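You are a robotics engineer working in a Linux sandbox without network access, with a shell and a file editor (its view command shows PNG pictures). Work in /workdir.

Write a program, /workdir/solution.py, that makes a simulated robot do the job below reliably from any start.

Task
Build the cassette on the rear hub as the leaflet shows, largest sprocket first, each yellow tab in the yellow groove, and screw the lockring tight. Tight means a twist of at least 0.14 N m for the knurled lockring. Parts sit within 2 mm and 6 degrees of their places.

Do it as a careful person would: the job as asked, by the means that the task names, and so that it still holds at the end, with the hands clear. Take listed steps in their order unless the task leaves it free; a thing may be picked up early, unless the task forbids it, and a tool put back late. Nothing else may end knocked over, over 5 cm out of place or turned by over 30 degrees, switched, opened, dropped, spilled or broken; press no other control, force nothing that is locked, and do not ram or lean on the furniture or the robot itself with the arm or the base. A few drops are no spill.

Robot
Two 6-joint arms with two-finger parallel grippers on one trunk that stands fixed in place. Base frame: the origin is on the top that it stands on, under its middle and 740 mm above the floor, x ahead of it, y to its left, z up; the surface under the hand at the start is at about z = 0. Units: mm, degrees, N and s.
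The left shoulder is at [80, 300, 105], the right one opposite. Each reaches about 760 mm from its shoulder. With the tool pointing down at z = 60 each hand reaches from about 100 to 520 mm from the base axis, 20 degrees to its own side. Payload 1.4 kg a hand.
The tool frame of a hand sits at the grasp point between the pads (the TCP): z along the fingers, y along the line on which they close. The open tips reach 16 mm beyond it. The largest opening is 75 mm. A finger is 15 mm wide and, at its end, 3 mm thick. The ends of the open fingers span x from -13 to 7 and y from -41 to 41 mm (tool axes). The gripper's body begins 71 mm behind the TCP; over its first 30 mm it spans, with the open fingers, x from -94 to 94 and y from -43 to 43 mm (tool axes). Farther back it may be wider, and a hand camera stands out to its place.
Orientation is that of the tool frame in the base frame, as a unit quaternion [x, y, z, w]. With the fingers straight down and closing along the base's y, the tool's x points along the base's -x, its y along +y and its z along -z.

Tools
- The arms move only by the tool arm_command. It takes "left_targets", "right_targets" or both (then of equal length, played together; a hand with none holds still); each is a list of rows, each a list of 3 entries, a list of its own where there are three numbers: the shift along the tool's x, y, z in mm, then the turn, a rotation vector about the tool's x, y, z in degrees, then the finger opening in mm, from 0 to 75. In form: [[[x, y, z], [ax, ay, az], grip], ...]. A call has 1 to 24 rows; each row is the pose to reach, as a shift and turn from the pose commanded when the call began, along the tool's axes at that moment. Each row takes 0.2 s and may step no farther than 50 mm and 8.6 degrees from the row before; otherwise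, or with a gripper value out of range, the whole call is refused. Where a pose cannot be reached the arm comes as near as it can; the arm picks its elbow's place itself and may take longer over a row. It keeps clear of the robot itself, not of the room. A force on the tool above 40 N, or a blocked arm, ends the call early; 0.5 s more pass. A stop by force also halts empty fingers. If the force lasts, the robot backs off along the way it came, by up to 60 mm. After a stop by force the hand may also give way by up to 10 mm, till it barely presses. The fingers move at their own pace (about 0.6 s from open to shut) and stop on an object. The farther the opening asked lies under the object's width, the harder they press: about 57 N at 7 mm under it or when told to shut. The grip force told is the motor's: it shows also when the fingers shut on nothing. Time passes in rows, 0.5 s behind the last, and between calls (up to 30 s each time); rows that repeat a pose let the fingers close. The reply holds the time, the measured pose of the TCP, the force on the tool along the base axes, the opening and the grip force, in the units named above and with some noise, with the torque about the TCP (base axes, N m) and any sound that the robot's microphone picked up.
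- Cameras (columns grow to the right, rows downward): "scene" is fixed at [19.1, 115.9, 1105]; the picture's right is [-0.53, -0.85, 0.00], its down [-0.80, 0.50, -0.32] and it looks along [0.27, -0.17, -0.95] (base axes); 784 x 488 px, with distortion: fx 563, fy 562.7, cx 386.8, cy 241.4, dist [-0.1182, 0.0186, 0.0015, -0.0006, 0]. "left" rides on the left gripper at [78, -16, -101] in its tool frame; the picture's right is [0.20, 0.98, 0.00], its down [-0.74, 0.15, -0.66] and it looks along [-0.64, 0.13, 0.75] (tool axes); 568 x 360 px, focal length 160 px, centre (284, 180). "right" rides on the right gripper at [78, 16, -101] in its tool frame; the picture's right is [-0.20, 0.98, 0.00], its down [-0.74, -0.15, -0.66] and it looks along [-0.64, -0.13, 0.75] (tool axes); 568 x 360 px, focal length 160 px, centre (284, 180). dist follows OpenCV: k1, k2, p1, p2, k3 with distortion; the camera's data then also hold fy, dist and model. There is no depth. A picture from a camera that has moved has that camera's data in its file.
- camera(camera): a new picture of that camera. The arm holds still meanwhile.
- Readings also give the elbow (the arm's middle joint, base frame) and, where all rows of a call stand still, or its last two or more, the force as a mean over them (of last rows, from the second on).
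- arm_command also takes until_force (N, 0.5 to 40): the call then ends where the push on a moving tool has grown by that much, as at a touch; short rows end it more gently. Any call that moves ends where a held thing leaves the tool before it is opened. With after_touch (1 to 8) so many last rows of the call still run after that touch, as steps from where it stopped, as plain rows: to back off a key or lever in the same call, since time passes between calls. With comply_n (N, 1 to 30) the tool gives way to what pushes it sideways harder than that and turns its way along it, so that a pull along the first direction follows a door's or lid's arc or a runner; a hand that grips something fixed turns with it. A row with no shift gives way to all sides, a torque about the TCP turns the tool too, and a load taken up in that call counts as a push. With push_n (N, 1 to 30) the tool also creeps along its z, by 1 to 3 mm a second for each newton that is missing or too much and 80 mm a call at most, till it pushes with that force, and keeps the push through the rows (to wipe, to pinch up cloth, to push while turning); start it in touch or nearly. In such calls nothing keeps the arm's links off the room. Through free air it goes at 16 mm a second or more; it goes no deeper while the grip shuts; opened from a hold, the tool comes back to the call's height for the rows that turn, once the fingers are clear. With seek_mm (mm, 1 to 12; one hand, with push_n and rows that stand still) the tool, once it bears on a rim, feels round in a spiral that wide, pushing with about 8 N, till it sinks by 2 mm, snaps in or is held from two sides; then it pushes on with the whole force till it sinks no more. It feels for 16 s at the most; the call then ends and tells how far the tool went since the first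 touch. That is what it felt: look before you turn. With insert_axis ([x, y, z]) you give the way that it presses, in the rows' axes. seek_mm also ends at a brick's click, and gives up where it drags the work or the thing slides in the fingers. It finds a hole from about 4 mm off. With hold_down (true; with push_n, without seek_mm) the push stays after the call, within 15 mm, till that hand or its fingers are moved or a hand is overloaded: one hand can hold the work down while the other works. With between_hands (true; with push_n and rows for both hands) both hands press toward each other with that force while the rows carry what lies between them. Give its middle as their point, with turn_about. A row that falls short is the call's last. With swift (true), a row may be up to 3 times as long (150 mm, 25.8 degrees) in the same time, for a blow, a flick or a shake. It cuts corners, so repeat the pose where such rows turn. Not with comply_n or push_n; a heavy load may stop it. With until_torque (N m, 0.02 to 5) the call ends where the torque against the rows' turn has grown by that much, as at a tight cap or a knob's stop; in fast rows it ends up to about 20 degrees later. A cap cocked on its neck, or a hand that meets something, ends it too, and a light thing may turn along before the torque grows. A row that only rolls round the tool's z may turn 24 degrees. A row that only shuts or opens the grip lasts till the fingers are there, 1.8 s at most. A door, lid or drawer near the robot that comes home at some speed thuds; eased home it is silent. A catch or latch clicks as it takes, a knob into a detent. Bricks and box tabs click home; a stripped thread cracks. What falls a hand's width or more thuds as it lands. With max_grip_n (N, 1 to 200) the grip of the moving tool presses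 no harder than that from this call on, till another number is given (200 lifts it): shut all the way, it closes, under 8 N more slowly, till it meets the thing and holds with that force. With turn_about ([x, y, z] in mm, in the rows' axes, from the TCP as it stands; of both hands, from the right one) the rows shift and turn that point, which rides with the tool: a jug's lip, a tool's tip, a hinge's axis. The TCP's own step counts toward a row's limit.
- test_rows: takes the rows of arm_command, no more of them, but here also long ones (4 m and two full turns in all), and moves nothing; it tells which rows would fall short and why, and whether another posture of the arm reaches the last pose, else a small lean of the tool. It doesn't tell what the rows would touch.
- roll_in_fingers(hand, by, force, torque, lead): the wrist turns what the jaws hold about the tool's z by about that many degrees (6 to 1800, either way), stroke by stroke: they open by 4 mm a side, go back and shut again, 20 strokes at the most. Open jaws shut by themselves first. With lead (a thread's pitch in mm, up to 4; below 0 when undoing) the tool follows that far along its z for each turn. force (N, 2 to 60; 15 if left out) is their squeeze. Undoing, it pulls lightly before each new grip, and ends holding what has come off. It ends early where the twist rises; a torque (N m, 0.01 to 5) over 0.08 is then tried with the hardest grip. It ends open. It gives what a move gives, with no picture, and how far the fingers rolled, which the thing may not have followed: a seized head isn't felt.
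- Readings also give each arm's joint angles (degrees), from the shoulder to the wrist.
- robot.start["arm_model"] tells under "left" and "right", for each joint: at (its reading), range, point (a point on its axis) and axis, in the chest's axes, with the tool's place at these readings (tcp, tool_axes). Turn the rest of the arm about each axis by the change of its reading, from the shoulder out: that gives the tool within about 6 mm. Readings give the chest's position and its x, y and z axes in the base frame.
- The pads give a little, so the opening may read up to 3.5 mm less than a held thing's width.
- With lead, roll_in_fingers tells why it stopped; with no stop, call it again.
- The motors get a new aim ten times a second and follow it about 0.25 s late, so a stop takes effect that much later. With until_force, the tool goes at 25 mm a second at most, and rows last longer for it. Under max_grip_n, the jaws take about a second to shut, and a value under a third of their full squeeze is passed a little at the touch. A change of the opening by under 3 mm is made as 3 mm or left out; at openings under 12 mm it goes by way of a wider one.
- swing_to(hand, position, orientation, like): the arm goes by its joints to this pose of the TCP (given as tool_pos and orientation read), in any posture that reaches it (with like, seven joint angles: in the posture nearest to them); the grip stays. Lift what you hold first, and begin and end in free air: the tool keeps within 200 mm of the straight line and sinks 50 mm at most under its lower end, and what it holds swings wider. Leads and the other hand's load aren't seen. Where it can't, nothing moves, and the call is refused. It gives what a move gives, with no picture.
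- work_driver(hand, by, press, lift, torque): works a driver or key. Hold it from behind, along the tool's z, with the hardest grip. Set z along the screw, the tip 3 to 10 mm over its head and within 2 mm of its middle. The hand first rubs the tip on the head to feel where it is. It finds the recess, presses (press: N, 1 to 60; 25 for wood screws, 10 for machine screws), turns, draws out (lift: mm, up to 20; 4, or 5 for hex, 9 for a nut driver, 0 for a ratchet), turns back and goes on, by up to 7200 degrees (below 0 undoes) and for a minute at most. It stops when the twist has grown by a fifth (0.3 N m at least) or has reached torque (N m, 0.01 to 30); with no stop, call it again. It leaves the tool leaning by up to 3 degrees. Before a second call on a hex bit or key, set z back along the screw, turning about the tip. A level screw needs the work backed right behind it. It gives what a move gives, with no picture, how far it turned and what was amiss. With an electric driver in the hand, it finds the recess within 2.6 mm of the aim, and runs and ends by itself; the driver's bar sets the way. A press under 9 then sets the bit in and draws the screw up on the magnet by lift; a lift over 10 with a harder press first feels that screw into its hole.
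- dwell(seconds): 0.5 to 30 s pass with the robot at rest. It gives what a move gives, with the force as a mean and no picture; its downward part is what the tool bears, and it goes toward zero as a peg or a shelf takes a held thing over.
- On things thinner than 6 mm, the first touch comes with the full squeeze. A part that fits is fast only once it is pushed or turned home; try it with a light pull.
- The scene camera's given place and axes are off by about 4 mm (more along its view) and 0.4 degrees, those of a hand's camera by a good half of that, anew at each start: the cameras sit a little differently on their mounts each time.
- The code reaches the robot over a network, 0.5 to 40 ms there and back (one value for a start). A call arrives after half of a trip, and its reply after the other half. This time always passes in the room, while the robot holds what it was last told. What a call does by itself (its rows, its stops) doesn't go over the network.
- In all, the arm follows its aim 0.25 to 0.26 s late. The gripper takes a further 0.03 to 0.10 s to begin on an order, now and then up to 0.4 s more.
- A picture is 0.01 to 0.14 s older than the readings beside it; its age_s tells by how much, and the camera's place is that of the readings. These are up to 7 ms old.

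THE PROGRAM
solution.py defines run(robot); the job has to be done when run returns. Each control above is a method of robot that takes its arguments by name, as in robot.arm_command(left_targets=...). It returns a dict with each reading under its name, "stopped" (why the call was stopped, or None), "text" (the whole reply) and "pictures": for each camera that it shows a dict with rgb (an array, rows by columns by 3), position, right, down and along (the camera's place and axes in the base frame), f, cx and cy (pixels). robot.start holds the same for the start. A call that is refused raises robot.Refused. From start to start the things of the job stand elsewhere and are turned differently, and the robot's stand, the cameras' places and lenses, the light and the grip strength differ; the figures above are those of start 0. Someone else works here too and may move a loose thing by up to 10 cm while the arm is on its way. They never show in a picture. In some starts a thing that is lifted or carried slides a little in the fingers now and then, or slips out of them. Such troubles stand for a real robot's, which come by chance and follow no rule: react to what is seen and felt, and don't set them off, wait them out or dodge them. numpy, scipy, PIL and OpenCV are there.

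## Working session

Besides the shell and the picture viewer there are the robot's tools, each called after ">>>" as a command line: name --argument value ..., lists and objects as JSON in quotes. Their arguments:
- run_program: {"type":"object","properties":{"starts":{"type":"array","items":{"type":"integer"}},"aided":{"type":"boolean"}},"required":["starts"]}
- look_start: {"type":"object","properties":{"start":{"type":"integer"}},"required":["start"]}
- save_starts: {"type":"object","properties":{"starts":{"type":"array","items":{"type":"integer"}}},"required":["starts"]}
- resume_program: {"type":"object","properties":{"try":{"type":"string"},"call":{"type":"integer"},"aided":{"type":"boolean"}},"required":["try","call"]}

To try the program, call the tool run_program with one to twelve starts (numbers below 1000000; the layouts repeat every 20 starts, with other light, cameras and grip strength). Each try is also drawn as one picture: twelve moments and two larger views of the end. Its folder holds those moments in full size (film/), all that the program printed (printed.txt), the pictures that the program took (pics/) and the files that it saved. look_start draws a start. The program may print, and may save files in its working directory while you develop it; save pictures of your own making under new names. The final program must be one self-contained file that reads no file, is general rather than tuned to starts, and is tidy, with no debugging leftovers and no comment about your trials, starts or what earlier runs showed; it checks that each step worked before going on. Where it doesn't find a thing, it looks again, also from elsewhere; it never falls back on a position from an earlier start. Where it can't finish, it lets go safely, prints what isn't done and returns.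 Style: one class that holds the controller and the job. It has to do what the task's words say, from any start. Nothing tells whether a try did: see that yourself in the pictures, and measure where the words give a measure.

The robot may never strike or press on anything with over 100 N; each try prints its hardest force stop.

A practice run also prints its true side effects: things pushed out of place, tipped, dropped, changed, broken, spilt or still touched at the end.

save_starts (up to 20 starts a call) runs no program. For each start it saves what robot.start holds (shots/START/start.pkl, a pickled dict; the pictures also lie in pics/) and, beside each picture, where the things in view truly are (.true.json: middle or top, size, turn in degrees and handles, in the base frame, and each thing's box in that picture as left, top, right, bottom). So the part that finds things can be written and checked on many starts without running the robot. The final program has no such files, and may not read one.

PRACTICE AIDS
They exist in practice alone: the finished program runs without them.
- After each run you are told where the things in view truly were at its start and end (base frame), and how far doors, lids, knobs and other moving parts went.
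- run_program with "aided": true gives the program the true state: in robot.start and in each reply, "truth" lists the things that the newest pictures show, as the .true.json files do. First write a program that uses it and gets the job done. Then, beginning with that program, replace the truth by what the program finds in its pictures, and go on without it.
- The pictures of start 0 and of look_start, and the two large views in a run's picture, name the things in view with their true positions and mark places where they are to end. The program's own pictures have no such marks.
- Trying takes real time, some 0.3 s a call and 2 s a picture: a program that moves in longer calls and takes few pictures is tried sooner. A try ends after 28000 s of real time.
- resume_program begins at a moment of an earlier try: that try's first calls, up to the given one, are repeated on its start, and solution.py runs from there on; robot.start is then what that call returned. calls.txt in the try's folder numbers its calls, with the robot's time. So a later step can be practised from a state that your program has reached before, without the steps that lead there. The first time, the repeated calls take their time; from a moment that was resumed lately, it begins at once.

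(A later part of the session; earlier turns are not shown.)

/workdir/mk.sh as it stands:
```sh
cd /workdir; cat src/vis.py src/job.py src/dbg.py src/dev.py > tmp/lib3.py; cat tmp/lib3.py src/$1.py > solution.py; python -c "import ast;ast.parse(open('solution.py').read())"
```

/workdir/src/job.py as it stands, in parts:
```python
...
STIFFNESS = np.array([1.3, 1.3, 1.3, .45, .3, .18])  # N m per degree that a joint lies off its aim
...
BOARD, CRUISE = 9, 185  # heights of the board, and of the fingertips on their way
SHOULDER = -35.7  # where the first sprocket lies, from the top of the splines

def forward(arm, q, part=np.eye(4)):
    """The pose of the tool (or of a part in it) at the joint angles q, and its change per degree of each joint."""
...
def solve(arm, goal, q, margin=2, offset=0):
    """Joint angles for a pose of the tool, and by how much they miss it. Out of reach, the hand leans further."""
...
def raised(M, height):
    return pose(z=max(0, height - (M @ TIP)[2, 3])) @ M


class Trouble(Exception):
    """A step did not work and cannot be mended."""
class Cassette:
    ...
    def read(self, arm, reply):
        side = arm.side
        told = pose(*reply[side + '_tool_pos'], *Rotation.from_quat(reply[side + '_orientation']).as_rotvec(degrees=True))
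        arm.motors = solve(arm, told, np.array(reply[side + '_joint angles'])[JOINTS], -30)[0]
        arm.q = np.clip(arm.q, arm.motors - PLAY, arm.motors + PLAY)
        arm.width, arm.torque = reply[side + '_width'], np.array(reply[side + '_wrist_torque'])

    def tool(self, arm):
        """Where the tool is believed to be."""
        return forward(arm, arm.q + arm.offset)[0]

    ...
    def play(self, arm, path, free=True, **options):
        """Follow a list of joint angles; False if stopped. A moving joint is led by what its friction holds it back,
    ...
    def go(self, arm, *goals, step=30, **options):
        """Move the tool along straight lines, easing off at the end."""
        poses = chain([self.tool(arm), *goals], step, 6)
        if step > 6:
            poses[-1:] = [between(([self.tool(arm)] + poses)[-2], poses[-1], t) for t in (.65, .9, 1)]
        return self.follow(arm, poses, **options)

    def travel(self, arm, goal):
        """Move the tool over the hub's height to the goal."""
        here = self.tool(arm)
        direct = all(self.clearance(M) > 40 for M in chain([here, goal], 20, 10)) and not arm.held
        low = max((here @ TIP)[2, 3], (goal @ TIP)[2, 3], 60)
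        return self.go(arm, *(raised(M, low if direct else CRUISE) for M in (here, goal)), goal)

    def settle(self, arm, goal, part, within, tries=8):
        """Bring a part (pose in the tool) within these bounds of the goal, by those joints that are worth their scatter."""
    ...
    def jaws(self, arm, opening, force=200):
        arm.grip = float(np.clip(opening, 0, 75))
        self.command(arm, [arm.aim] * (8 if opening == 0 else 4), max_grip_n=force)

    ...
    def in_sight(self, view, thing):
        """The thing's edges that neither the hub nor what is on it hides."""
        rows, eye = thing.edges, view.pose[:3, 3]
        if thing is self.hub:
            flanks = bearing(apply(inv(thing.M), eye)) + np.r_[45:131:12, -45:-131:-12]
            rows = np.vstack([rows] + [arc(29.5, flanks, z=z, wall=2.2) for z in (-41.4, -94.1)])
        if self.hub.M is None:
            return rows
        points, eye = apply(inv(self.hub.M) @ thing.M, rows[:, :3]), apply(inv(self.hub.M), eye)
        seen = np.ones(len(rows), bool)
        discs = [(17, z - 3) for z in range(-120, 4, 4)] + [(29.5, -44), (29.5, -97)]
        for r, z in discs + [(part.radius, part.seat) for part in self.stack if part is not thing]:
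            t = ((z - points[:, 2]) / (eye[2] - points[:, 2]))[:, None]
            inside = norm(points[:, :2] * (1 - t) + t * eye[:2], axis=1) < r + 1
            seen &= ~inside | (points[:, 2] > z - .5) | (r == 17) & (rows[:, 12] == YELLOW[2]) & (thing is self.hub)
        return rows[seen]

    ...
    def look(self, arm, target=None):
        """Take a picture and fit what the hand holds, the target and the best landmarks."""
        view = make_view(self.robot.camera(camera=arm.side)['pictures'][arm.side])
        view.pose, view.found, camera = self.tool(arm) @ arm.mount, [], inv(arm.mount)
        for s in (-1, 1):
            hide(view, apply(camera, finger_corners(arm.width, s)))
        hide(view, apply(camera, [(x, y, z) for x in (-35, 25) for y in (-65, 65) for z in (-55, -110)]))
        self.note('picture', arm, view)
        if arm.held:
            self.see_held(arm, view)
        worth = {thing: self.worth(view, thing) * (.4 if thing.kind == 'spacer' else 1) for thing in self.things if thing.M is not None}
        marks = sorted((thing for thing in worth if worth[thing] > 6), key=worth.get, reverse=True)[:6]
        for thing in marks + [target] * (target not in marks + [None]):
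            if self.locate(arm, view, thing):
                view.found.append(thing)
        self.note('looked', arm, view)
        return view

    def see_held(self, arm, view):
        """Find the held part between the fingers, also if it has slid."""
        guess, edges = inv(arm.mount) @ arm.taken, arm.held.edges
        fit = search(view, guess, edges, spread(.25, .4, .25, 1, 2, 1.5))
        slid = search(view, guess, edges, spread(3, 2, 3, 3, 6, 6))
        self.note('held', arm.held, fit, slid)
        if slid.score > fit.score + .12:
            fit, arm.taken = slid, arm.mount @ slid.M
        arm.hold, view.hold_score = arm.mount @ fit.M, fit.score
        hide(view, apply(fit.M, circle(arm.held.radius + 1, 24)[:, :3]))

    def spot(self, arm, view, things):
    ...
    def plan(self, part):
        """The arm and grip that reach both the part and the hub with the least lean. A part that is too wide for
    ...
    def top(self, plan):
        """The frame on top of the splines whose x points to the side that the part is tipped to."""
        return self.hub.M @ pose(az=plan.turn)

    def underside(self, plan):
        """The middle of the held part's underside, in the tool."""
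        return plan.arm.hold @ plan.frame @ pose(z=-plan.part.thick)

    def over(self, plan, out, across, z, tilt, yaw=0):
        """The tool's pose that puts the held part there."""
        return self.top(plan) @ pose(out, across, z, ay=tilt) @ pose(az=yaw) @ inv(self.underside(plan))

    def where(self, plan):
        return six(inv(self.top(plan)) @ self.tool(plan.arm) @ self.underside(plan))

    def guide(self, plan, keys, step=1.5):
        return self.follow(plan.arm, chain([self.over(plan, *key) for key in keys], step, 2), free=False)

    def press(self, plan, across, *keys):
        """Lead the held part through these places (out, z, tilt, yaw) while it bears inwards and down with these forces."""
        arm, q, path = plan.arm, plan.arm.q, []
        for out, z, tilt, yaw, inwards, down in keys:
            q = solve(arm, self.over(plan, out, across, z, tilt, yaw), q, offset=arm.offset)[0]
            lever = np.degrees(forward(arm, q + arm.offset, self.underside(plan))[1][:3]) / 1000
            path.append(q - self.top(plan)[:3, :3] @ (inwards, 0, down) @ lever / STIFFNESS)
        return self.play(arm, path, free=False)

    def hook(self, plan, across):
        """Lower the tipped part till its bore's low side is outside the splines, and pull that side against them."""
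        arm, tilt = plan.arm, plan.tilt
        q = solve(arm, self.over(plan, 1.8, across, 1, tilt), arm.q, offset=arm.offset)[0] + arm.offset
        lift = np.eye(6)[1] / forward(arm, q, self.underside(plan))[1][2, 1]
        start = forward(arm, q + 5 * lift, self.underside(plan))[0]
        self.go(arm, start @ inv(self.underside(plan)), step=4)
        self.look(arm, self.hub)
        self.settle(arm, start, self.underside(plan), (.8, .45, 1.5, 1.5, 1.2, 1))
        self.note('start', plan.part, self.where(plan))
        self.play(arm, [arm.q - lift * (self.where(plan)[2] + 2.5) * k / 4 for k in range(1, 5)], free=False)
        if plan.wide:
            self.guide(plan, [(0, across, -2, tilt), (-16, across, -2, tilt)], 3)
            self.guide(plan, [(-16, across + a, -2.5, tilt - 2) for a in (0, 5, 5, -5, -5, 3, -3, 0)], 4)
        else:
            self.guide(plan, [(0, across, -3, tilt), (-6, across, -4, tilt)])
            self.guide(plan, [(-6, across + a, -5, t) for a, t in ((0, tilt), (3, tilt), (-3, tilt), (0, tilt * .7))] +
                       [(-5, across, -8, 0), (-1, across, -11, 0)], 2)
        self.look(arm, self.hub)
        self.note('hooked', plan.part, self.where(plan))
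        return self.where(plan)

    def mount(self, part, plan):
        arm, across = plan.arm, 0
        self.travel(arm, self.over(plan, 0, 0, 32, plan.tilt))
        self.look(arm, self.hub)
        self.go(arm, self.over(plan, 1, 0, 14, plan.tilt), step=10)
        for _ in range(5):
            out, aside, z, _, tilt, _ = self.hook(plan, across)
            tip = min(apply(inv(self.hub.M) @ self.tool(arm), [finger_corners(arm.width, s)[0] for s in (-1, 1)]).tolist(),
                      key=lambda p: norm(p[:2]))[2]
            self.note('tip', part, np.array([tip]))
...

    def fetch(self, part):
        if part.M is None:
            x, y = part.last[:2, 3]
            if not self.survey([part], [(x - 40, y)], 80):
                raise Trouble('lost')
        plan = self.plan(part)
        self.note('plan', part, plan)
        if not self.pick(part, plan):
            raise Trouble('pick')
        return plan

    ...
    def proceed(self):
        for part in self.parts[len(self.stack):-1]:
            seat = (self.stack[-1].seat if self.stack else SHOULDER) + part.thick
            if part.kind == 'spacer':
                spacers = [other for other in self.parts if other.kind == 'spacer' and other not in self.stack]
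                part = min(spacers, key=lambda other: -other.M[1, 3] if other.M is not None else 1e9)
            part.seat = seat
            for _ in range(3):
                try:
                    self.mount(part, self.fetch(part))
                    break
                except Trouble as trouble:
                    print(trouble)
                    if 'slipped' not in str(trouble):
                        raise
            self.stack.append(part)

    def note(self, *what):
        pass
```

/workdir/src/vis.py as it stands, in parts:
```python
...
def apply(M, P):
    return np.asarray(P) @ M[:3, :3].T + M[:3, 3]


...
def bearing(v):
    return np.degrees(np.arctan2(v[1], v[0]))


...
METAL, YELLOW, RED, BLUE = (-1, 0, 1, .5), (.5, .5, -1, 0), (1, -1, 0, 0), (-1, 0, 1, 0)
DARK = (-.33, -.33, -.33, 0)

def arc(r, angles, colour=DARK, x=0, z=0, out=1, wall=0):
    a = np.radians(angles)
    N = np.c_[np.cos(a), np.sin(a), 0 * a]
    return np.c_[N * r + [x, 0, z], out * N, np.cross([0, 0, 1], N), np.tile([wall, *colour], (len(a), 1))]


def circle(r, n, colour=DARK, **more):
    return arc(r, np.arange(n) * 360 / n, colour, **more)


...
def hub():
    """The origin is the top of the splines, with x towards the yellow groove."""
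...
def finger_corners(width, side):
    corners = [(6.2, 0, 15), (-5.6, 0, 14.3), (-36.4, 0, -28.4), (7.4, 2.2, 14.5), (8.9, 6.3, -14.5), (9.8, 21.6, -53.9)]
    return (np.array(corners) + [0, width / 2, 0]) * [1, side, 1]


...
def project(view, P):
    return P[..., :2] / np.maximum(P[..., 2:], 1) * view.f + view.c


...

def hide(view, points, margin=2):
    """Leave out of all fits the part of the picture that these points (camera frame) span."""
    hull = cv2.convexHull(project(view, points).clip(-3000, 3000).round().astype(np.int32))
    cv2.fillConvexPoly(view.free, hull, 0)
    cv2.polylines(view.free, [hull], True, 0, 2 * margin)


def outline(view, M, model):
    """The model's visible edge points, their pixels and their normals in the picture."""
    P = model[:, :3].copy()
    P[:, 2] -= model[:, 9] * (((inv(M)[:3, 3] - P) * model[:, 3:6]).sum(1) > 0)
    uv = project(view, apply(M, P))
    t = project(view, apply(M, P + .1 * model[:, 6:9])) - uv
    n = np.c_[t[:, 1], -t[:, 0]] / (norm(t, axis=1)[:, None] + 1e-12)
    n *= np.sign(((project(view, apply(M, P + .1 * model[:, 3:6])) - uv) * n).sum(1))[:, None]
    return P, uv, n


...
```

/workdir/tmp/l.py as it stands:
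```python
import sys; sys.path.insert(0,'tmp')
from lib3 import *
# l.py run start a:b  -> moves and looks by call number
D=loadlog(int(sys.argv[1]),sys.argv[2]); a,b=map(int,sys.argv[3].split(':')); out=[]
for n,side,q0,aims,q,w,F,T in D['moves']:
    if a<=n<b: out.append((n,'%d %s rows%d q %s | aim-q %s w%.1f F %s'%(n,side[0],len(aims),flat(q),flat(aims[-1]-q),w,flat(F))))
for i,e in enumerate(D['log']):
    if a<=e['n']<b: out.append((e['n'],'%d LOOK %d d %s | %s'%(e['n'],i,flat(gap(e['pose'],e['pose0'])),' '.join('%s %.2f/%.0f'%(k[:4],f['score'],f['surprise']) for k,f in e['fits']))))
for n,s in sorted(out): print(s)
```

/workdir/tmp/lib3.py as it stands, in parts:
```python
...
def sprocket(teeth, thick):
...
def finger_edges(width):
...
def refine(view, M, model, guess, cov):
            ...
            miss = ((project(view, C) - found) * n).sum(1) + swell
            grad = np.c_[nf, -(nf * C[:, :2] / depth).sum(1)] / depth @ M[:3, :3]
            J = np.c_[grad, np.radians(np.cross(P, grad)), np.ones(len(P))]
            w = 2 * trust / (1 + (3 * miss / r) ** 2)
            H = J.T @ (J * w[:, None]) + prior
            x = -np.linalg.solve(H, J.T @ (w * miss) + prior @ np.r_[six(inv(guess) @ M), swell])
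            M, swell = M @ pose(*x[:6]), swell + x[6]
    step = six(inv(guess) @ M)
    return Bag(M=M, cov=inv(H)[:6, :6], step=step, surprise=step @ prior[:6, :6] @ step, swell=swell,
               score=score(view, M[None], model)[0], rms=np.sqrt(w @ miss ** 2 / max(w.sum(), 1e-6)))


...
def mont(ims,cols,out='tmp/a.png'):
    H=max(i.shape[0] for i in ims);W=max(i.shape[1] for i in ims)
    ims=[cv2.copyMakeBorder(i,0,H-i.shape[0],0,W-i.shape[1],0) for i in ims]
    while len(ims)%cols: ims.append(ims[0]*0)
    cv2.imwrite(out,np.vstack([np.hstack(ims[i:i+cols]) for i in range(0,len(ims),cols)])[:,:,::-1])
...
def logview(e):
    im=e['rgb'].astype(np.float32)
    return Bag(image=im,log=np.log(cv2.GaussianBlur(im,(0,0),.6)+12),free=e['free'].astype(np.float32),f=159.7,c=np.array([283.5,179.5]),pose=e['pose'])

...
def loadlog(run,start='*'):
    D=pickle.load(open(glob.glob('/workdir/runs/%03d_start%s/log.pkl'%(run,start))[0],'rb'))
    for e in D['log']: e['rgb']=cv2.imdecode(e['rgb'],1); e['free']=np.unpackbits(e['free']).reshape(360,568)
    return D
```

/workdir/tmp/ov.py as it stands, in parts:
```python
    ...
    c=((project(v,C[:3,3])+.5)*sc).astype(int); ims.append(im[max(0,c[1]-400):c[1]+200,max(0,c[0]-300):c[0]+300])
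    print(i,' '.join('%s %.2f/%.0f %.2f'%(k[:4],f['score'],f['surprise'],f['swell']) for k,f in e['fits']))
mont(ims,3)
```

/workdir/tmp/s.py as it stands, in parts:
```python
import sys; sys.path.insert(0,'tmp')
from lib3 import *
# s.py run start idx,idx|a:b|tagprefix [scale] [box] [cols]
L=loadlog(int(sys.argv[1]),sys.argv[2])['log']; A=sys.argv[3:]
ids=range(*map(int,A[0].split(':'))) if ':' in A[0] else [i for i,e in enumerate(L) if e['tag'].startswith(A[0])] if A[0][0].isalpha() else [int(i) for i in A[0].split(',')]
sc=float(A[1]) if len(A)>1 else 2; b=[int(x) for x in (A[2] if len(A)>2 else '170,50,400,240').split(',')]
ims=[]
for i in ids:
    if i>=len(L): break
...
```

View /workdir/tmp/a.png

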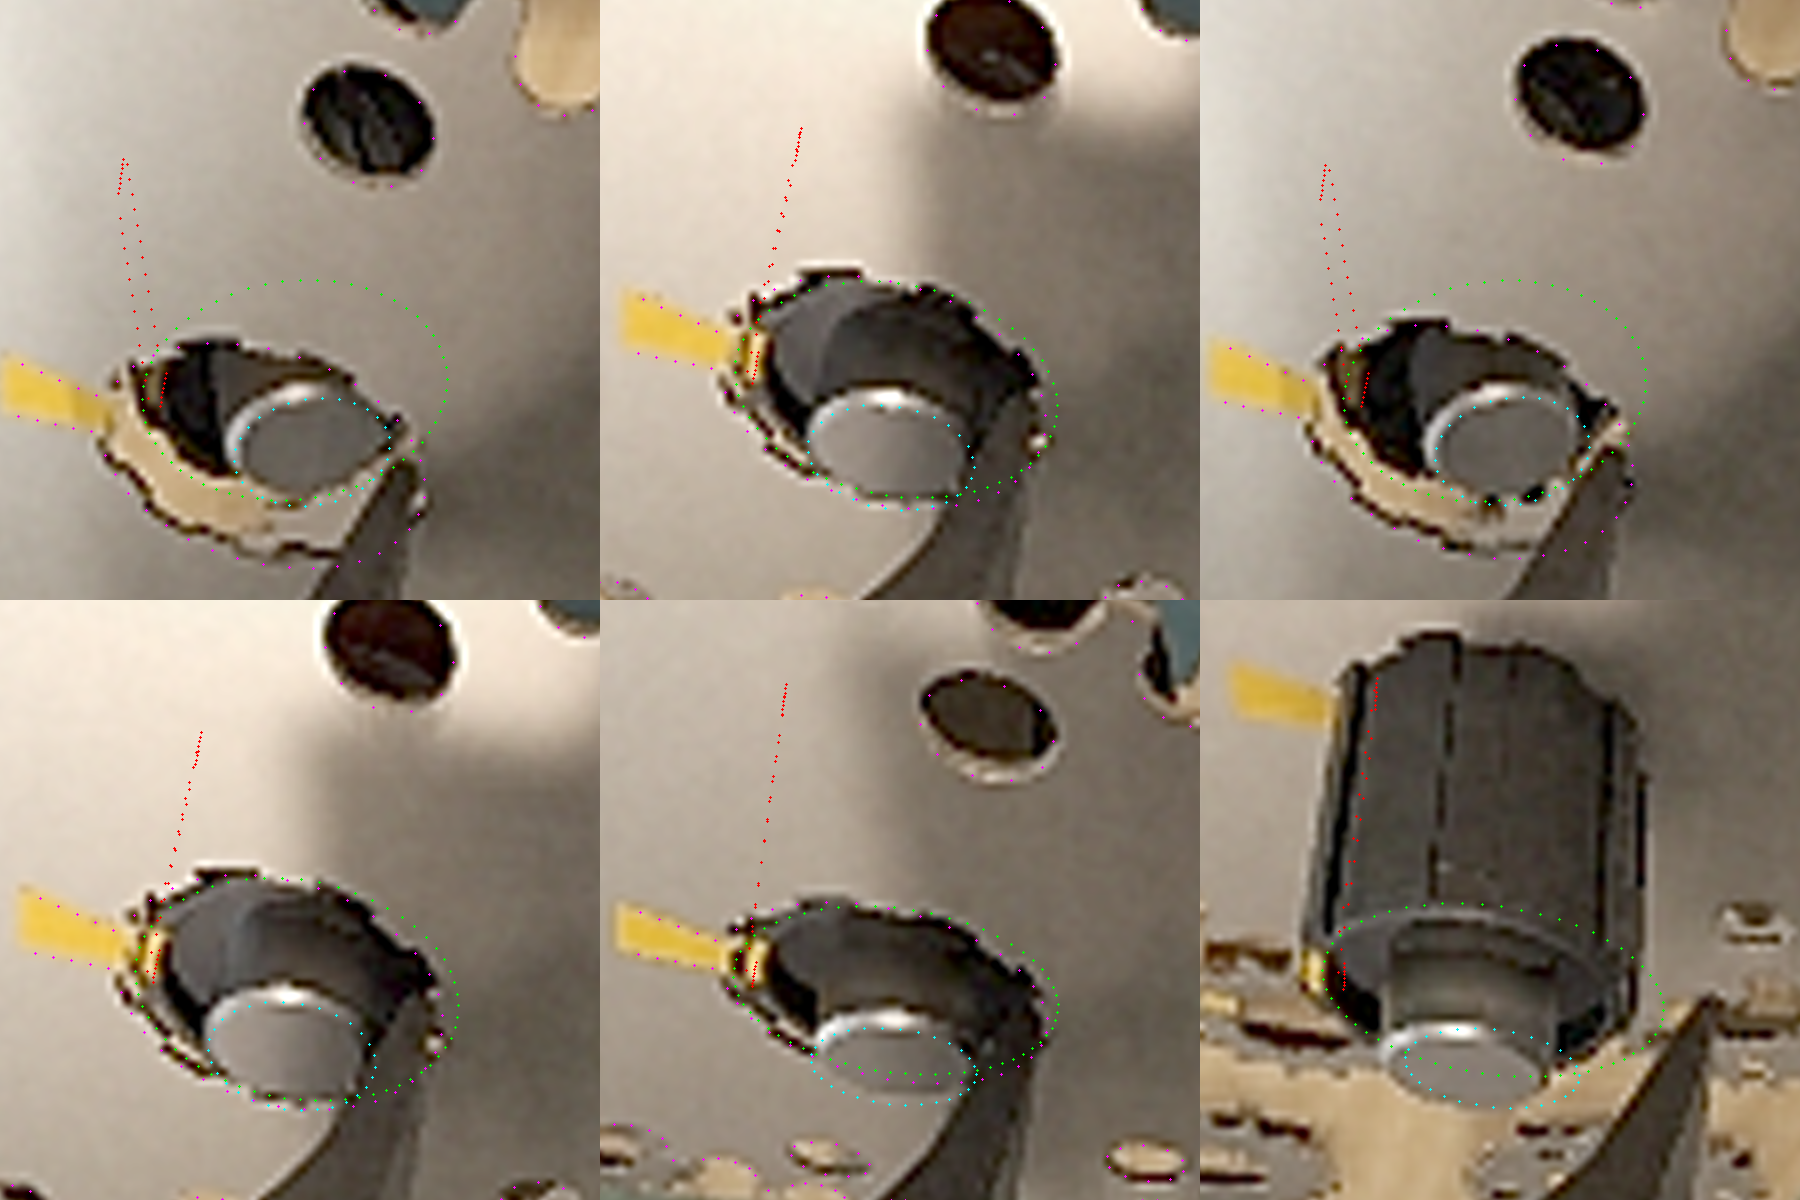

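```bash
cd /workdir && python - <<'E'
s=open('src/vis.py').read()
s=s.replace("DARK = (-.33, -.33, -.33, 0)","DARK, LIGHT = (-.33, -.33, -.33, 0), (.33, .33, .33, 0)")
old=s[s.index("def hide("):s.index("def outline(")]
new='''def patch(view, points, margin):
    """The part of the picture that these points (camera frame) span, widened or narrowed by a margin."""
    mask = np.zeros(view.free.shape, np.uint8)
    hull = cv2.convexHull(project(view, points).clip(-3000, 3000).round().astype(np.int32))
    cv2.fillConvexPoly(mask, hull, 1)
    return cv2.polylines(mask, [hull], True, int(margin > 0), 2 * abs(margin)) > 0


'''
s=s.replace(old,new)
open('src/vis.py','w').write(s)
s=open('src/job.py').read()
s=s.replace("""        for s in (-1, 1):
            hide(view, apply(camera, finger_corners(arm.width, s)))
        hide(view, apply(camera, [(x, y, z) for x in (-35, 25) for y in (-65, 65) for z in (-55, -110)]))
""","""        for points in finger_corners(arm.width, 1), finger_corners(arm.width, -1), list(product((-35, 25), (-65, 65), (-55, -110))):
            view.free[patch(view, apply(camera, points), 2)] = 0
""")
s=s.replace("""        hide(view, apply(fit.M, circle(arm.held.radius + 1, 24)[:, :3]))
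""","""        rim, bore = (apply(fit.M, circle(r, 24, z=-arm.held.thick / 2)[:, :3]) for r in (arm.held.radius + 1, 16))
        view.free[patch(view, rim, 2) & (~patch(view, bore, -1) | (arm.held.kind == 'lockring'))] = 0
""")
s=s.replace("""            flanks = bearing(apply(inv(thing.M), eye)) + np.r_[45:131:12, -45:-131:-12]
            rows = np.vstack([rows] + [arc(29.5, flanks, z=z, wall=2.2) for z in (-41.4, -94.1)])
""","""            front = bearing(apply(inv(thing.M), eye))
            flanges = [arc(29.5, front + np.r_[45:131:12, -45:-131:-12], z=z, wall=2.2) for z in (-41.4, -94.1)]
            rows = np.vstack([rows, *flanges, arc(8.5, front + np.arange(-84, 85, 6), LIGHT, z=CAP)])
""")
s=s.replace("SHOULDER = -35.7  # where the first sprocket lies, from the top of the splines","SHOULDER, CAP = -35.7, 7.3  # heights over the top of the splines: where the first sprocket lies, and the axle's bright cap")
old=s[s.index("    def press(self"):s.index("    def fetch(self")]
new='''    def press(self, plan, across, *keys):
        """Lead the held part through these places (z, tilt, yaw) while it bears inwards, aside and down with these forces."""
        arm, q, path = plan.arm, plan.arm.q, []
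        for z, tilt, yaw, *force in keys:
            q = solve(arm, self.over(plan, 0, across, z, tilt, yaw), q, offset=arm.offset)[0]
            lever = np.degrees(forward(arm, q + arm.offset, self.underside(plan))[1][:3]) / 1000
            path.append(q - self.top(plan)[:3, :3] @ force @ lever / STIFFNESS)
        return self.play(arm, path, free=False)

    def hook(self, plan, across):
        """Lower the tipped part till its bore's low side is outside the splines, pull that side against them, and level it."""
        arm, tilt = plan.arm, plan.tilt
        q = solve(arm, self.over(plan, 1 + tilt / 10, across, 1, tilt), arm.q, offset=arm.offset)[0] + arm.offset
        lift = np.eye(6)[1] / forward(arm, q, self.underside(plan))[1][2, 1]
        start = forward(arm, q + (3 + tilt / 5) * lift, self.underside(plan))[0]
        self.go(arm, start @ inv(self.underside(plan)), step=4)
        self.look(arm, self.hub)
        self.settle(arm, start, self.underside(plan), (.8, .45, 1.5, 1.5, 1.5, 1))
        self.note('start', plan.part, self.where(plan))
        self.play(arm, [arm.q - lift * (self.where(plan)[2] + 1) * k / 4 for k in range(1, 5)], free=False)
        self.note('down', plan.part, self.where(plan)[:3])
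        self.press(plan, across, *np.linspace((0, tilt, 0, 0, 0, .5), (0, tilt, 0, 3.5, 0, 1.5), 4))
        self.press(plan, across, *[(0, tilt, 2 * s, 3.5, 2.5 * s, 1.5) for s in (1, 1, -1, -1, .6, .6, -.6, 0)])
        if plan.wide:
            self.press(plan, across, *np.linspace((0, tilt, 0, 3.5, 0, 1.5), (0, 6, 0, 4, 0, 1.5), 6))
        else:
            self.press(plan, across, *np.linspace((0, tilt, 0, 3, 0, 1.5), (-2, 0, 0, 2, 0, 1.5), 6), (-4, 0, 0, 0, 0, 2), (-5, 0, 0, 0, 0, 2))
        self.look(arm, self.hub)
        self.note('hooked', plan.part, self.where(plan))
        return self.where(plan)

    def mount(self, part, plan):
        arm, across = plan.arm, 0
        self.travel(arm, self.over(plan, 0, 0, 32, plan.tilt))
        self.look(arm, self.hub)
        self.go(arm, self.over(plan, 1, 0, 14, plan.tilt), step=10)
        for _ in range(5):
            out, aside, z, roll, tilt, _ = self.hook(plan, across)
            if (z < 1.8 and abs(out) < 1.5 and abs(aside) < 2 and abs(roll) < 4) if plan.wide else z < -2:
                break
            across = np.clip(across - .6 * aside, -1.5, 1.5)
            self.guide(plan, [(out, aside, z, tilt), (1, aside, 7, plan.tilt)], 3)
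        else:
            raise Trouble('hook')
        floor = part.seat - part.thick + plan.below
        if not plan.wide and floor < z - 3:
            self.go(arm, self.over(plan, 0, aside, floor + 1, 0), step=4, free=False)
        self.jaws(arm, arm.width + 9)
        self.go(arm, raised(self.tool(arm), self.hub.M[2, 3] + 22), step=8)
        self.stack.append(part)
        self.look(arm, self.hub)
        self.note('released', part, plan)

'''
s=s.replace(old,new)
s=s.replace("""            self.stack.append(part)

    def note""","""
    def note""")
s=s.replace("""        arm.grip = float(np.clip(opening, 0, 75))
""","""        arm.grip, arm.held = float(np.clip(opening, 0, 75)), None
""")
open('src/job.py','w').write(s)
E
grep -n "hide(" src/vis.py src/job.py src/d*.py; sh mk.sh y2
```

```text
(no output)
```

>>> run_program --starts '[2,0]' --aided true

```text
start 2: the program ran to its end; ended at 185 s after 114 calls; force stops 0; side effects: none; picture: runs/035_start2/film.png
truly, at the start (base frame, mm): twenty eight tooth sprocket middle [425.0, 335.0, 17.0], turned -82.0 degrees; cassette spacer middle [226.0, 244.0, 17.0], turned -90.0 degrees; twenty six tooth sprocket middle [428.0, -298.0, 17.0], turned -104.0 degrees; cassette spacer middle [226.0, 169.0, 17.0], turned -90.0 degrees; twenty four tooth sprocket middle [435.0, 190.0, 17.0], turned -85.0 degrees; cassette spacer middle [226.0, 94.0, 17.0], turned -90.0 degrees; twenty two tooth sprocket middle [438.0, -160.0, 17.0], turned -73.0 degrees; cassette spacer middle [226.0, 19.0, 17.0], turned -90.0 degrees; twenty tooth sprocket middle [285.0, 350.0, 17.0], turned -99.0 degrees; cassette spacer middle [226.0, -56.0, 17.0], turned -90.0 degrees; eighteen tooth sprocket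 middle [295.0, -315.0, 17.0], turned -78.0 degrees; cassette spacer middle [226.0, -131.0, 17.0], turned -90.0 degrees; sixteen tooth sprocket middle [310.0, 235.0, 17.0], turned -96.0 degrees; cassette spacer middle [226.0, -206.0, 17.0], turned -90.0 degrees; fourteen tooth sprocket middle [320.0, -208.0, 17.0], turned -106.0 degrees; twelve tooth sprocket middle [320.0, 142.0, 18.0], turned -80.0 degrees
truly, at the end (base frame, mm): twenty eight tooth sprocket middle [350.0, 20.0, 106.0], turned -90.0 degrees; cassette spacer middle [350.0, 20.0, 108.0], turned -149.0 degrees; twenty six tooth sprocket middle [452.0, -315.0, 17.0], turned -108.0 degrees; cassette spacer middle [226.0, 169.0, 17.0], turned -90.0 degrees; twenty four tooth sprocket middle [435.0, 190.0, 17.0], turned -85.0 degrees; cassette spacer middle [226.0, 94.0, 17.0], turned -90.0 degrees; twenty two tooth sprocket middle [438.0, -160.0, 17.0], turned -73.0 degrees; cassette spacer middle [226.0, 19.0, 17.0], turned -90.0 degrees; twenty tooth sprocket middle [285.0, 350.0, 17.0], turned -99.0 degrees; cassette spacer middle [226.0, -56.0, 17.0], turned -90.0 degrees; eighteen tooth sprocket middle [295.0, -315.0, 17.0], turned -78.0 degrees; cassette spacer middle [226.0, -131.0, 17.0], turned -90.0 degrees; sixteen tooth sprocket middle [310.0, 235.0, 17.0], turned -96.0 degrees; cassette spacer middle [226.0, -206.0, 17.0], turned -90.0 degrees; fourteen tooth sprocket middle [320.0, -208.0, 17.0], turned -106.0 degrees; twelve tooth sprocket middle [320.0, 142.0, 18.0], turned -80.0 degrees
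# 40 28-tooth sprocket ('left', 14, 12) 423.2 331.7 17.8
 gripped w41.4/43.0 -0.7 -0.9 -0.0 -0.1 -0.0 -0.0;  STOP 50 stopped in row 3 (left hand): the held thing left the tool; the commanded pose is now the measured one
it slipped out of the fingers
# 54 28-tooth sprocket ('left', 14, 12) 423.1 333.5 17.8
 gripped w41.8/43.0 1.4 -1.0 -0.1 -0.2 -0.1 -0.1; start 3.2 -0.8 7.7 0.7 20.6 -0.1; down 2.4 -1.4 0.9; hooked 1.1 -1.2 1.2 -0.9 5.5 -0.0; released 21 [([350.0, 20.0, 106.0], -90.0, 0)] want 106.0
# 78 spacer ('left', 14, -44) 224.4 243.4 18.5
 gripped w39.6/40.5 1.3 -0.1 0.3 0.1 0.2 -0.0; start 2.9 0.7 7.6 -0.3 14.6 -0.2; down 2.5 1.2 1.8; hooked 0.8 -0.0 -6.4 0.2 0.7 -0.1; released 28 [([350.0, 20.0, 108.0], -149.0, 0)] want 108.2
# 103 26-tooth sprocket ('right', 14, -24) 422.5 -303.9 17.8
grip
TROUBLE grip

start 0: the program ran to its end; ended at 111 s after 62 calls; force stops 0; side effects: none; picture: runs/035_start0/film.png
truly, at the start (base frame, mm): twenty eight tooth sprocket middle [425.0, 185.0, 17.0], turned -82.0 degrees; cassette spacer middle [226.0, 94.0, 17.0], turned -90.0 degrees; twenty six tooth sprocket middle [428.0, -448.0, 17.0], turned -104.0 degrees; cassette spacer middle [226.0, 19.0, 17.0], turned -90.0 degrees; twenty four tooth sprocket middle [435.0, 40.0, 17.0], turned -85.0 degrees; cassette spacer middle [226.0, -56.0, 17.0], turned -90.0 degrees; twenty two tooth sprocket middle [438.0, -310.0, 17.0], turned -73.0 degrees; cassette spacer middle [226.0, -131.0, 17.0], turned -90.0 degrees; twenty tooth sprocket middle [285.0, 200.0, 17.0], turned -99.0 degrees; cassette spacer middle [226.0, -206.0, 17.0], turned -90.0 degrees; eighteen tooth sprocket middle [295.0, -465.0, 17.0], turned -78.0 degrees; cassette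 spacer middle [226.0, -281.0, 17.0], turned -90.0 degrees; sixteen tooth sprocket middle [310.0, 85.0, 17.0], turned -96.0 degrees; cassette spacer middle [226.0, -356.0, 17.0], turned -90.0 degrees; fourteen tooth sprocket middle [320.0, -358.0, 17.0], turned -106.0 degrees; twelve tooth sprocket middle [320.0, -8.0, 18.0], turned -80.0 degrees
truly, at the end (base frame, mm): twenty eight tooth sprocket middle [336.0, -6.0, 20.0], turned -144.0 degrees; cassette spacer middle [226.0, 94.0, 17.0], turned -90.0 degrees; twenty six tooth sprocket middle [428.0, -448.0, 17.0], turned -104.0 degrees; cassette spacer middle [226.0, 19.0, 17.0], turned -90.0 degrees; twenty four tooth sprocket middle [435.0, 40.0, 17.0], turned -85.0 degrees; cassette spacer middle [226.0, -56.0, 17.0], turned -90.0 degrees; twenty two tooth sprocket middle [438.0, -310.0, 17.0], turned -73.0 degrees; cassette spacer middle [226.0, -131.0, 17.0], turned -90.0 degrees; twenty tooth sprocket middle [285.0, 200.0, 17.0], turned -99.0 degrees; cassette spacer middle [226.0, -206.0, 17.0], turned -90.0 degrees; eighteen tooth sprocket middle [295.0, -465.0, 17.0], turned -78.0 degrees; cassette spacer middle [226.0, -281.0, 17.0], turned -90.0 degrees; sixteen tooth sprocket middle [310.0, 85.0, 17.0], turned -96.0 degrees; cassette spacer middle [226.0, -356.0, 17.0], turned -90.0 degrees; twelve tooth sprocket middle [325.0, 0.0, 18.0], turned -79.0 degrees; knurled lockring middle [329.0, -265.0, 15.0], turned 87.0 degrees
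# 29 28-tooth sprocket ('left', 32, 24) 421.2 180.1 17.8
 gripped w39.9/43.0 3.3 -0.8 -2.8 -1.4 -0.1 -3.6;  STOP 37 stopped in row 4 (left hand): the held thing left the tool; the commanded pose is now the measured one
it slipped out of the fingers
# 41 28-tooth sprocket ('left', 32, 24) 411.5 174.7 17.8
 gripped w39.9/43.0 4.4 -0.9 -3.3 -2.4 0.2 -3.5;  STOP 58 stopped in row 15 (left hand): the held thing left the tool; the commanded pose is now the measured one
it slipped out of the fingers
lost
TROUBLE lost
```

```bash
cd /workdir && python tmp/l.py 35 2 40:54 | cut -c1-200; python tmp/l.py 35 2 103:120 | cut -c1-200;  python tmp/l.py 35 0 29:60 | cut -c1-200; python tmp/s.py 35 2 9,10,11,12,29,30 1.5 84,0,484,300 3
```

```text
41 l rows16 q -6.8 28.9 76.6 71.6 76.1 -77.3 | aim-q -0.2 0.6 0.5 -0.4 -0.3 -0.2 w56.2 F -0.1 -0.1 0.2
42 LOOK 11 d -0.9 0.7 -1.2 -0.1 0.2 -0.1 | 28-t 0.96/1 20-t 0.90/0 16-t 0.95/0 24-t 0.77/0 12-t 0.77/2
43 l rows4 q -6.5 30.0 83.5 63.2 76.3 -77.1 | aim-q 0.3 0.6 0.6 -0.5 0.2 0.5 w56.2 F 0.4 0.0 0.0
44 LOOK 12 d 0.1 0.2 0.0 -0.1 -0.1 -0.0 | 28-t 0.92/1 20-t 0.83/0 16-t 0.89/0
45 l rows4 q -6.3 30.5 86.0 60.3 76.4 -77.4 | aim-q 0.2 0.8 0.1 -0.1 0.2 0.0 w56.2 F 1.0 -0.7 1.3
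46 l rows1 q -6.3 30.4 85.8 60.5 76.4 -76.9 | aim-q 0.0 0.1 -0.7 0.3 -0.1 0.2 w56.2 F -1.4 0.0 -0.5
47 l rows8 q -6.3 30.4 85.8 60.5 76.4 -76.9 | aim-q 0.1 0.1 -0.6 0.2 -0.1 0.2 w41.4 F 0.0 -0.4 -0.2
48 LOOK 13 d 0.0 -0.3 -0.1 0.0 0.0 0.0 | 28-t 0.92/0 20-t 0.71/0 16-t 0.85/0
49 l rows4 q -6.3 30.4 83.6 63.2 76.4 -77.0 | aim-q 0.1 -1.3 -0.9 0.7 -0.1 0.2 w41.4 F -1.2 -0.7 -2.0
51 l rows4 q -6.4 29.2 69.1 78.3 76.4 -77.0 | aim-q 0.1 -0.1 0.1 -0.1 0.0 0.1 w74.9 F 0.0 0.4 0.6
52 l rows17 q -6.0 24.0 82.2 74.0 89.8 -1.0 | aim-q -0.3 1.0 0.3 -0.3 0.4 0.1 w74.9 F -0.2 -0.4 -0.4
53 LOOK 14 d 0.6 0.4 -0.2 -0.0 -0.2 -0.1 | 24-t 0.94/0 20-t 0.85/1 16-t 0.97/0 28-t 0.92/0
104 l rows18 q -32.8 -10.1 95.0 86.6 89.2 -1.4 | aim-q -0.2 0.3 -0.3 0.1 0.4 -0.4 w48.6 F -0.1 -0.7 -0.6
105 r rows21 q -3.8 24.7 83.6 61.4 76.7 -53.6 | aim-q -0.2 0.2 -0.1 0.3 0.0 -0.5 w51.8 F -0.4 -0.5 -0.4
106 LOOK 29 d 1.0 -1.6 -1.9 0.9 -0.3 -0.2 | 26-t 0.82/1 14-t 0.79/0 lock 0.72/3
107 r rows4 q -2.7 24.9 90.1 54.4 77.6 -53.3 | aim-q 0.1 0.8 0.2 -0.0 0.6 -0.1 w51.8 F -0.4 -0.7 0.9
108 LOOK 30 d 0.1 0.7 -0.1 0.1 -0.2 0.1 | 26-t 0.80/1 14-t 0.73/1 lock 0.58/3
109 r rows5 q -3.1 26.0 92.1 51.7 77.9 -53.2 | aim-q -0.4 0.8 0.1 0.2 0.6 -0.2 w51.8 F 0.0 0.0 0.6
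110 r rows1 q -3.1 26.1 92.3 51.7 77.7 -53.3 | aim-q -0.2 -0.1 0.3 -0.0 0.5 -0.5 w51.8 F -0.4 -0.1 -0.1
111 r rows1 q -3.0 26.0 92.3 51.6 78.1 -53.2 | aim-q -0.2 -0.0 0.2 0.1 0.5 -0.4 w51.8 F 0.9 0.3 0.1
112 r rows1 q -2.9 26.0 92.4 51.6 77.9 -52.9 | aim-q -0.2 -0.1 0.2 -0.0 0.5 -0.2 w51.8 F 2.0 -0.1 -0.2
113 r rows1 q -2.9 26.0 92.4 51.6 77.9 -53.5 | aim-q -0.1 -0.1 -0.3 0.1 0.3 -0.7 w51.8 F -0.5 -0.3 -0.5
114 r rows8 q -2.9 25.5 91.7 52.2 77.9 -53.5 | aim-q -0.1 0.4 0.4 -0.4 0.3 -0.7 w0.0 F 0.0 -0.6 -1.0
30 l rows15 q 7.7 17.5 95.2 45.9 66.9 -45.3 | aim-q -0.2 0.7 0.2 -0.2 -0.3 -0.4 w55.9 F -0.6 -0.7 0.1
31 LOOK 8 d 3.8 0.6 1.5 -0.2 -0.5 -0.1 | 28-t 0.87/0 24-t 0.61/0 16-t 0.74/3 12-t 0.59/0
32 l rows5 q 8.0 19.5 102.0 37.4 66.9 -44.9 | aim-q 0.2 0.6 0.3 -0.3 0.3 0.3 w55.9 F 0.1 1.5 1.0
33 LOOK 9 d 1.8 0.2 0.1 0.0 -0.1 0.1 | 28-t 0.77/2 16-t 0.62/1 24-t 0.57/0
34 l rows4 q 8.1 20.1 104.0 34.7 67.0 -44.8 | aim-q 0.4 0.7 0.3 -0.2 0.2 -0.7 w55.9 F 0.5 0.5 1.4
35 l rows8 q 8.1 20.1 103.9 34.8 66.5 -45.3 | aim-q 0.4 0.6 0.4 -0.4 0.7 -0.3 w39.9 F 1.3 1.1 2.4
36 LOOK 10 d -0.7 0.9 0.2 0.1 0.1 0.2 | 28-t 0.70/7
38 l rows4 q 8.1 19.2 102.1 37.4 66.3 -45.0 | aim-q 0.0 0.0 -0.1 0.1 -0.1 -0.1 w74.9 F -0.9 0.4 1.0
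39 l rows14 q 20.8 29.1 75.0 76.4 91.1 0.5 | aim-q 0.1 0.5 -0.5 0.5 0.2 0.4 w74.9 F -2.9 2.2 -0.9
40 LOOK 11 d -0.9 -1.4 -1.0 -0.1 -0.0 -0.3 | 16-t 0.95/0 20-t 0.83/3 24-t 0.86/0 12-t 0.77/0 28-t 0.87/0
42 l rows14 q 8.7 18.1 94.4 49.7 65.0 -52.7 | aim-q -0.3 0.5 0.4 -0.3 -0.8 -0.5 w55.9 F 1.0 -0.2 0.4
43 LOOK 12 d -1.4 1.1 0.5 -0.0 0.1 0.3 | 28-t 0.87/0 24-t 0.59/1 16-t 0.72/0 12-t 0.62/0
44 l rows4 q 9.2 20.4 100.3 41.4 64.2 -52.9 | aim-q 0.2 0.5 0.6 -0.4 -0.5 -0.5 w55.9 F -0.5 0.3 1.3
45 LOOK 13 d 0.7 0.2 0.1 -0.0 -0.1 -0.0 | 28-t 0.77/1 16-t 0.58/1 24-t 0.48/1
46 l rows4 q 9.1 20.9 102.6 38.8 64.5 -53.1 | aim-q 0.4 0.8 0.2 -0.3 0.2 -0.3 w55.9 F -1.2 -0.7 0.8
47 l rows1 q 9.2 20.9 102.5 38.8 64.7 -53.0 | aim-q 0.6 -0.1 0.0 -0.6 0.5 0.7 w55.9 F -0.7 0.7 -0.5
48 l rows1 q 9.1 20.9 102.4 38.7 65.0 -52.7 | aim-q 0.2 -0.0 0.0 -0.5 0.4 0.6 w55.9 F -1.2 0.8 -0.1
49 l rows1 q 9.6 20.9 102.5 38.7 65.4 -53.0 | aim-q 0.4 -0.0 -0.1 -0.1 0.3 -0.3 w55.9 F -0.6 0.9 0.1
50 l rows1 q 9.4 20.9 102.4 38.6 65.1 -52.7 | aim-q 0.3 -0.1 0.0 -0.4 0.1 0.8 w55.9 F -0.4 0.2 -0.9
51 l rows1 q 9.3 20.9 102.4 39.1 65.3 -52.6 | aim-q 0.1 0.0 -0.1 0.0 0.3 0.1 w55.9 F 1.0 0.0 0.2
52 l rows1 q 9.4 20.9 102.4 38.8 65.3 -53.1 | aim-q -0.0 -0.1 -0.0 -0.6 -0.1 -0.1 w55.9 F -0.5 -0.2 -0.5
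53 l rows1 q 9.6 20.9 102.4 38.7 65.3 -52.3 | aim-q -0.1 0.0 -0.0 -0.6 -0.2 0.4 w55.9 F 1.1 0.0 -0.4
54 l rows1 q 9.6 20.8 102.5 38.6 65.4 -52.7 | aim-q 0.0 0.0 -0.1 -0.2 -0.3 -0.6 w55.9 F 0.2 0.0 0.2
55 l rows8 q 9.5 20.9 102.4 38.5 64.9 -53.0 | aim-q 0.1 -0.1 0.0 -0.0 0.3 -0.2 w39.9 F 0.3 -0.3 -0.1
56 LOOK 14 d -1.5 1.7 0.0 0.2 0.2 0.6 | 28-t 0.73/9
57 l rows4 q 9.5 20.3 100.6 41.4 65.0 -52.9 | aim-q 0.1 -1.1 -0.9 0.4 -0.2 -0.0 w39.5 F 1.2 0.3 -1.6
59 l rows22 q -32.3 -9.7 94.8 86.2 90.8 -0.4 | aim-q -0.0 0.2 -0.5 0.1 0.6 -0.0 w0.0 F -0.7 -1.0 -2.0
```

View /workdir/tmp/a.png

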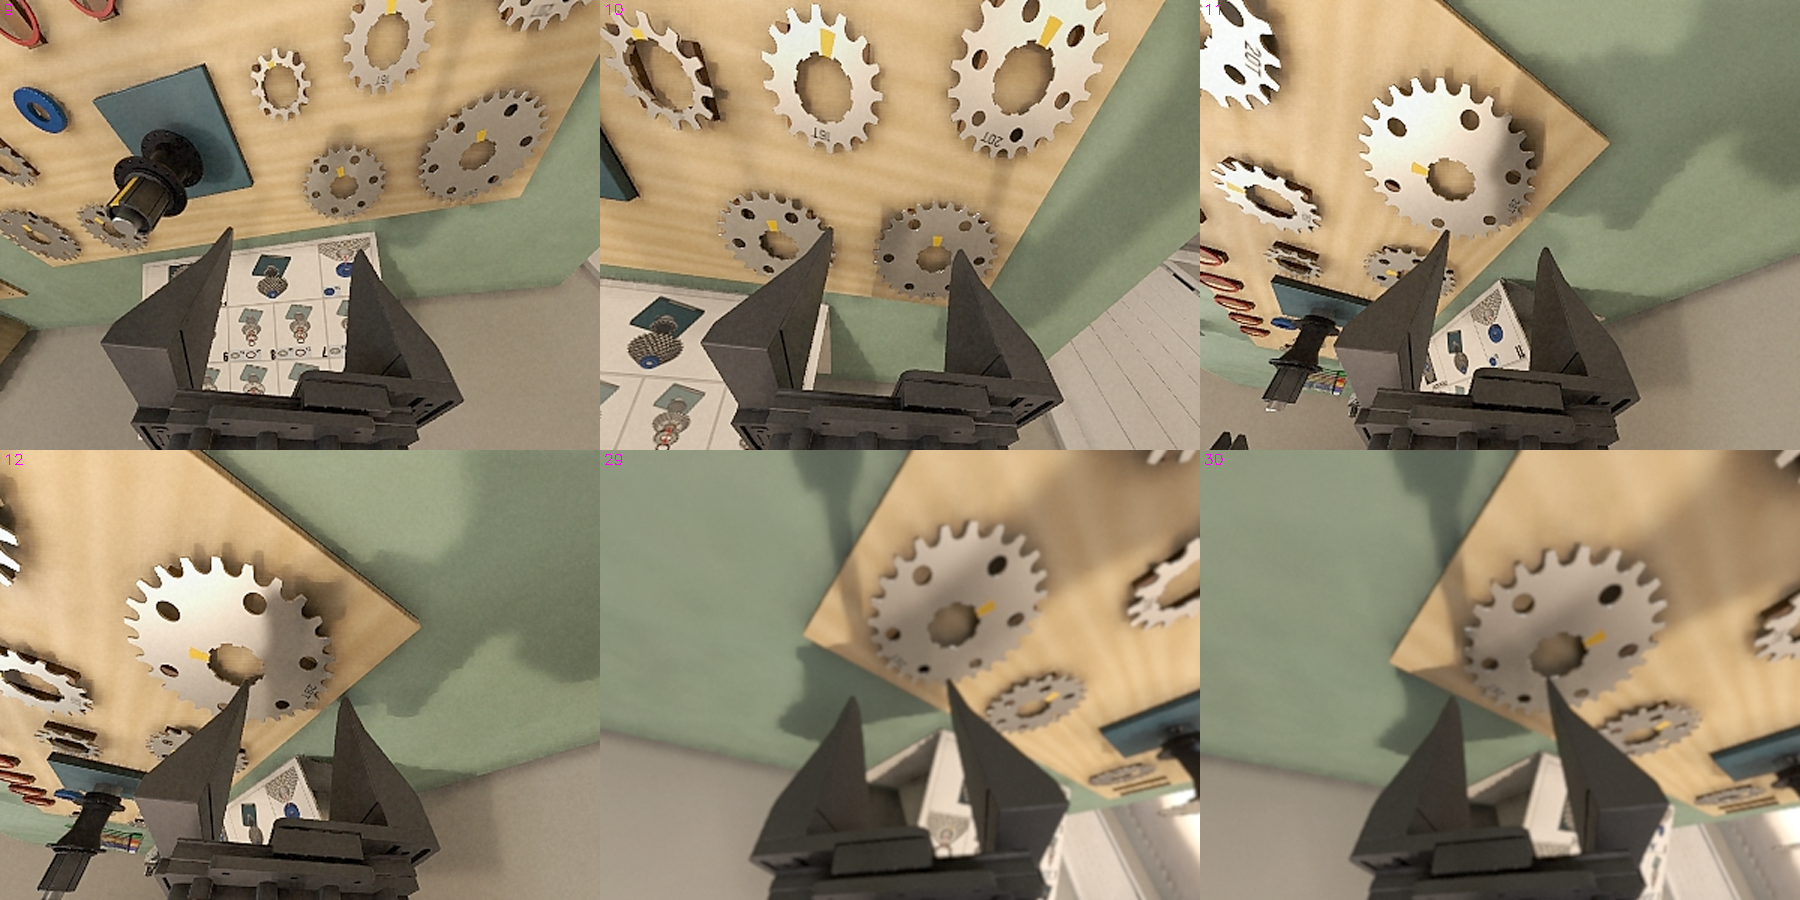

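```bash
cd /workdir && cat > tmp/ov2.py <<'E'
import sys; sys.path.insert(0,'tmp')
from lib3 import *
# ov2.py run start ids name-prefix scale box cols: overlay believed things
L=loadlog(int(sys.argv[1]),sys.argv[2])['log']; A=sys.argv[3:]; sc=int(A[2]) if len(A)>2 else 4; ims=[]
b=[int(x) for x in (A[3] if len(A)>3 else '170,60,400,240').split(',')]
def model(n): return sprocket(int(n[:2]),4.3 if n[:2]=='12' else 1.8) if n[0].isdigit() else dict(spacer=spacer,lockring=lockring,hub=hub)[n]()
for i in map(int,A[0].split(',')):
    e=L[i]; v=logview(e)
    im=cv2.resize((255*(v.image/255)**.75).astype(np.uint8),None,fx=sc,fy=sc,interpolation=cv2.INTER_CUBIC)
    def dots(M,mod,col):
        for u in (outline(v,M,mod)[1].clip(-999,999)+.5)*sc-.5: cv2.circle(im,tuple(int(round(k)) for k in u),1,col,-1)
    for n,M in e['things']:
        if M is not None and any(n.startswith(p) for p in A[1].split(',')): dots(inv(e['pose'])@M,model(n).edges,(255,0,255))
    if e['held']: dots(inv(e['mount'])@e['hold'],model(e['held']).edges,(0,255,255))
    dots(inv(e['mount']),finger_edges(e['width']),(0,255,0))
    im=im[b[1]*sc:b[3]*sc,b[0]*sc:b[2]*sc].copy(); cv2.putText(im,'%d %s'%(i,e['tag']),(3,14),0,.5,(255,0,255),1); ims.append(im)
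    print(i,' '.join('%s %.2f/%.0f %.2f'%(k[:4],f['score'],f['surprise'],f['swell']) for k,f in e['fits']))
mont(ims,int(A[4]) if len(A)>4 else 2)
E
python tmp/ov2.py 35 0 9,10,13,14 28
```

```text
9 28-t 0.77/2 -0.28 16-t 0.62/1 -0.58 24-t 0.57/0 -0.02
10 28-t 0.70/7 -0.22
13 28-t 0.77/1 -0.25 16-t 0.58/1 -0.42 24-t 0.48/1 0.07
14 28-t 0.73/9 -0.30
```

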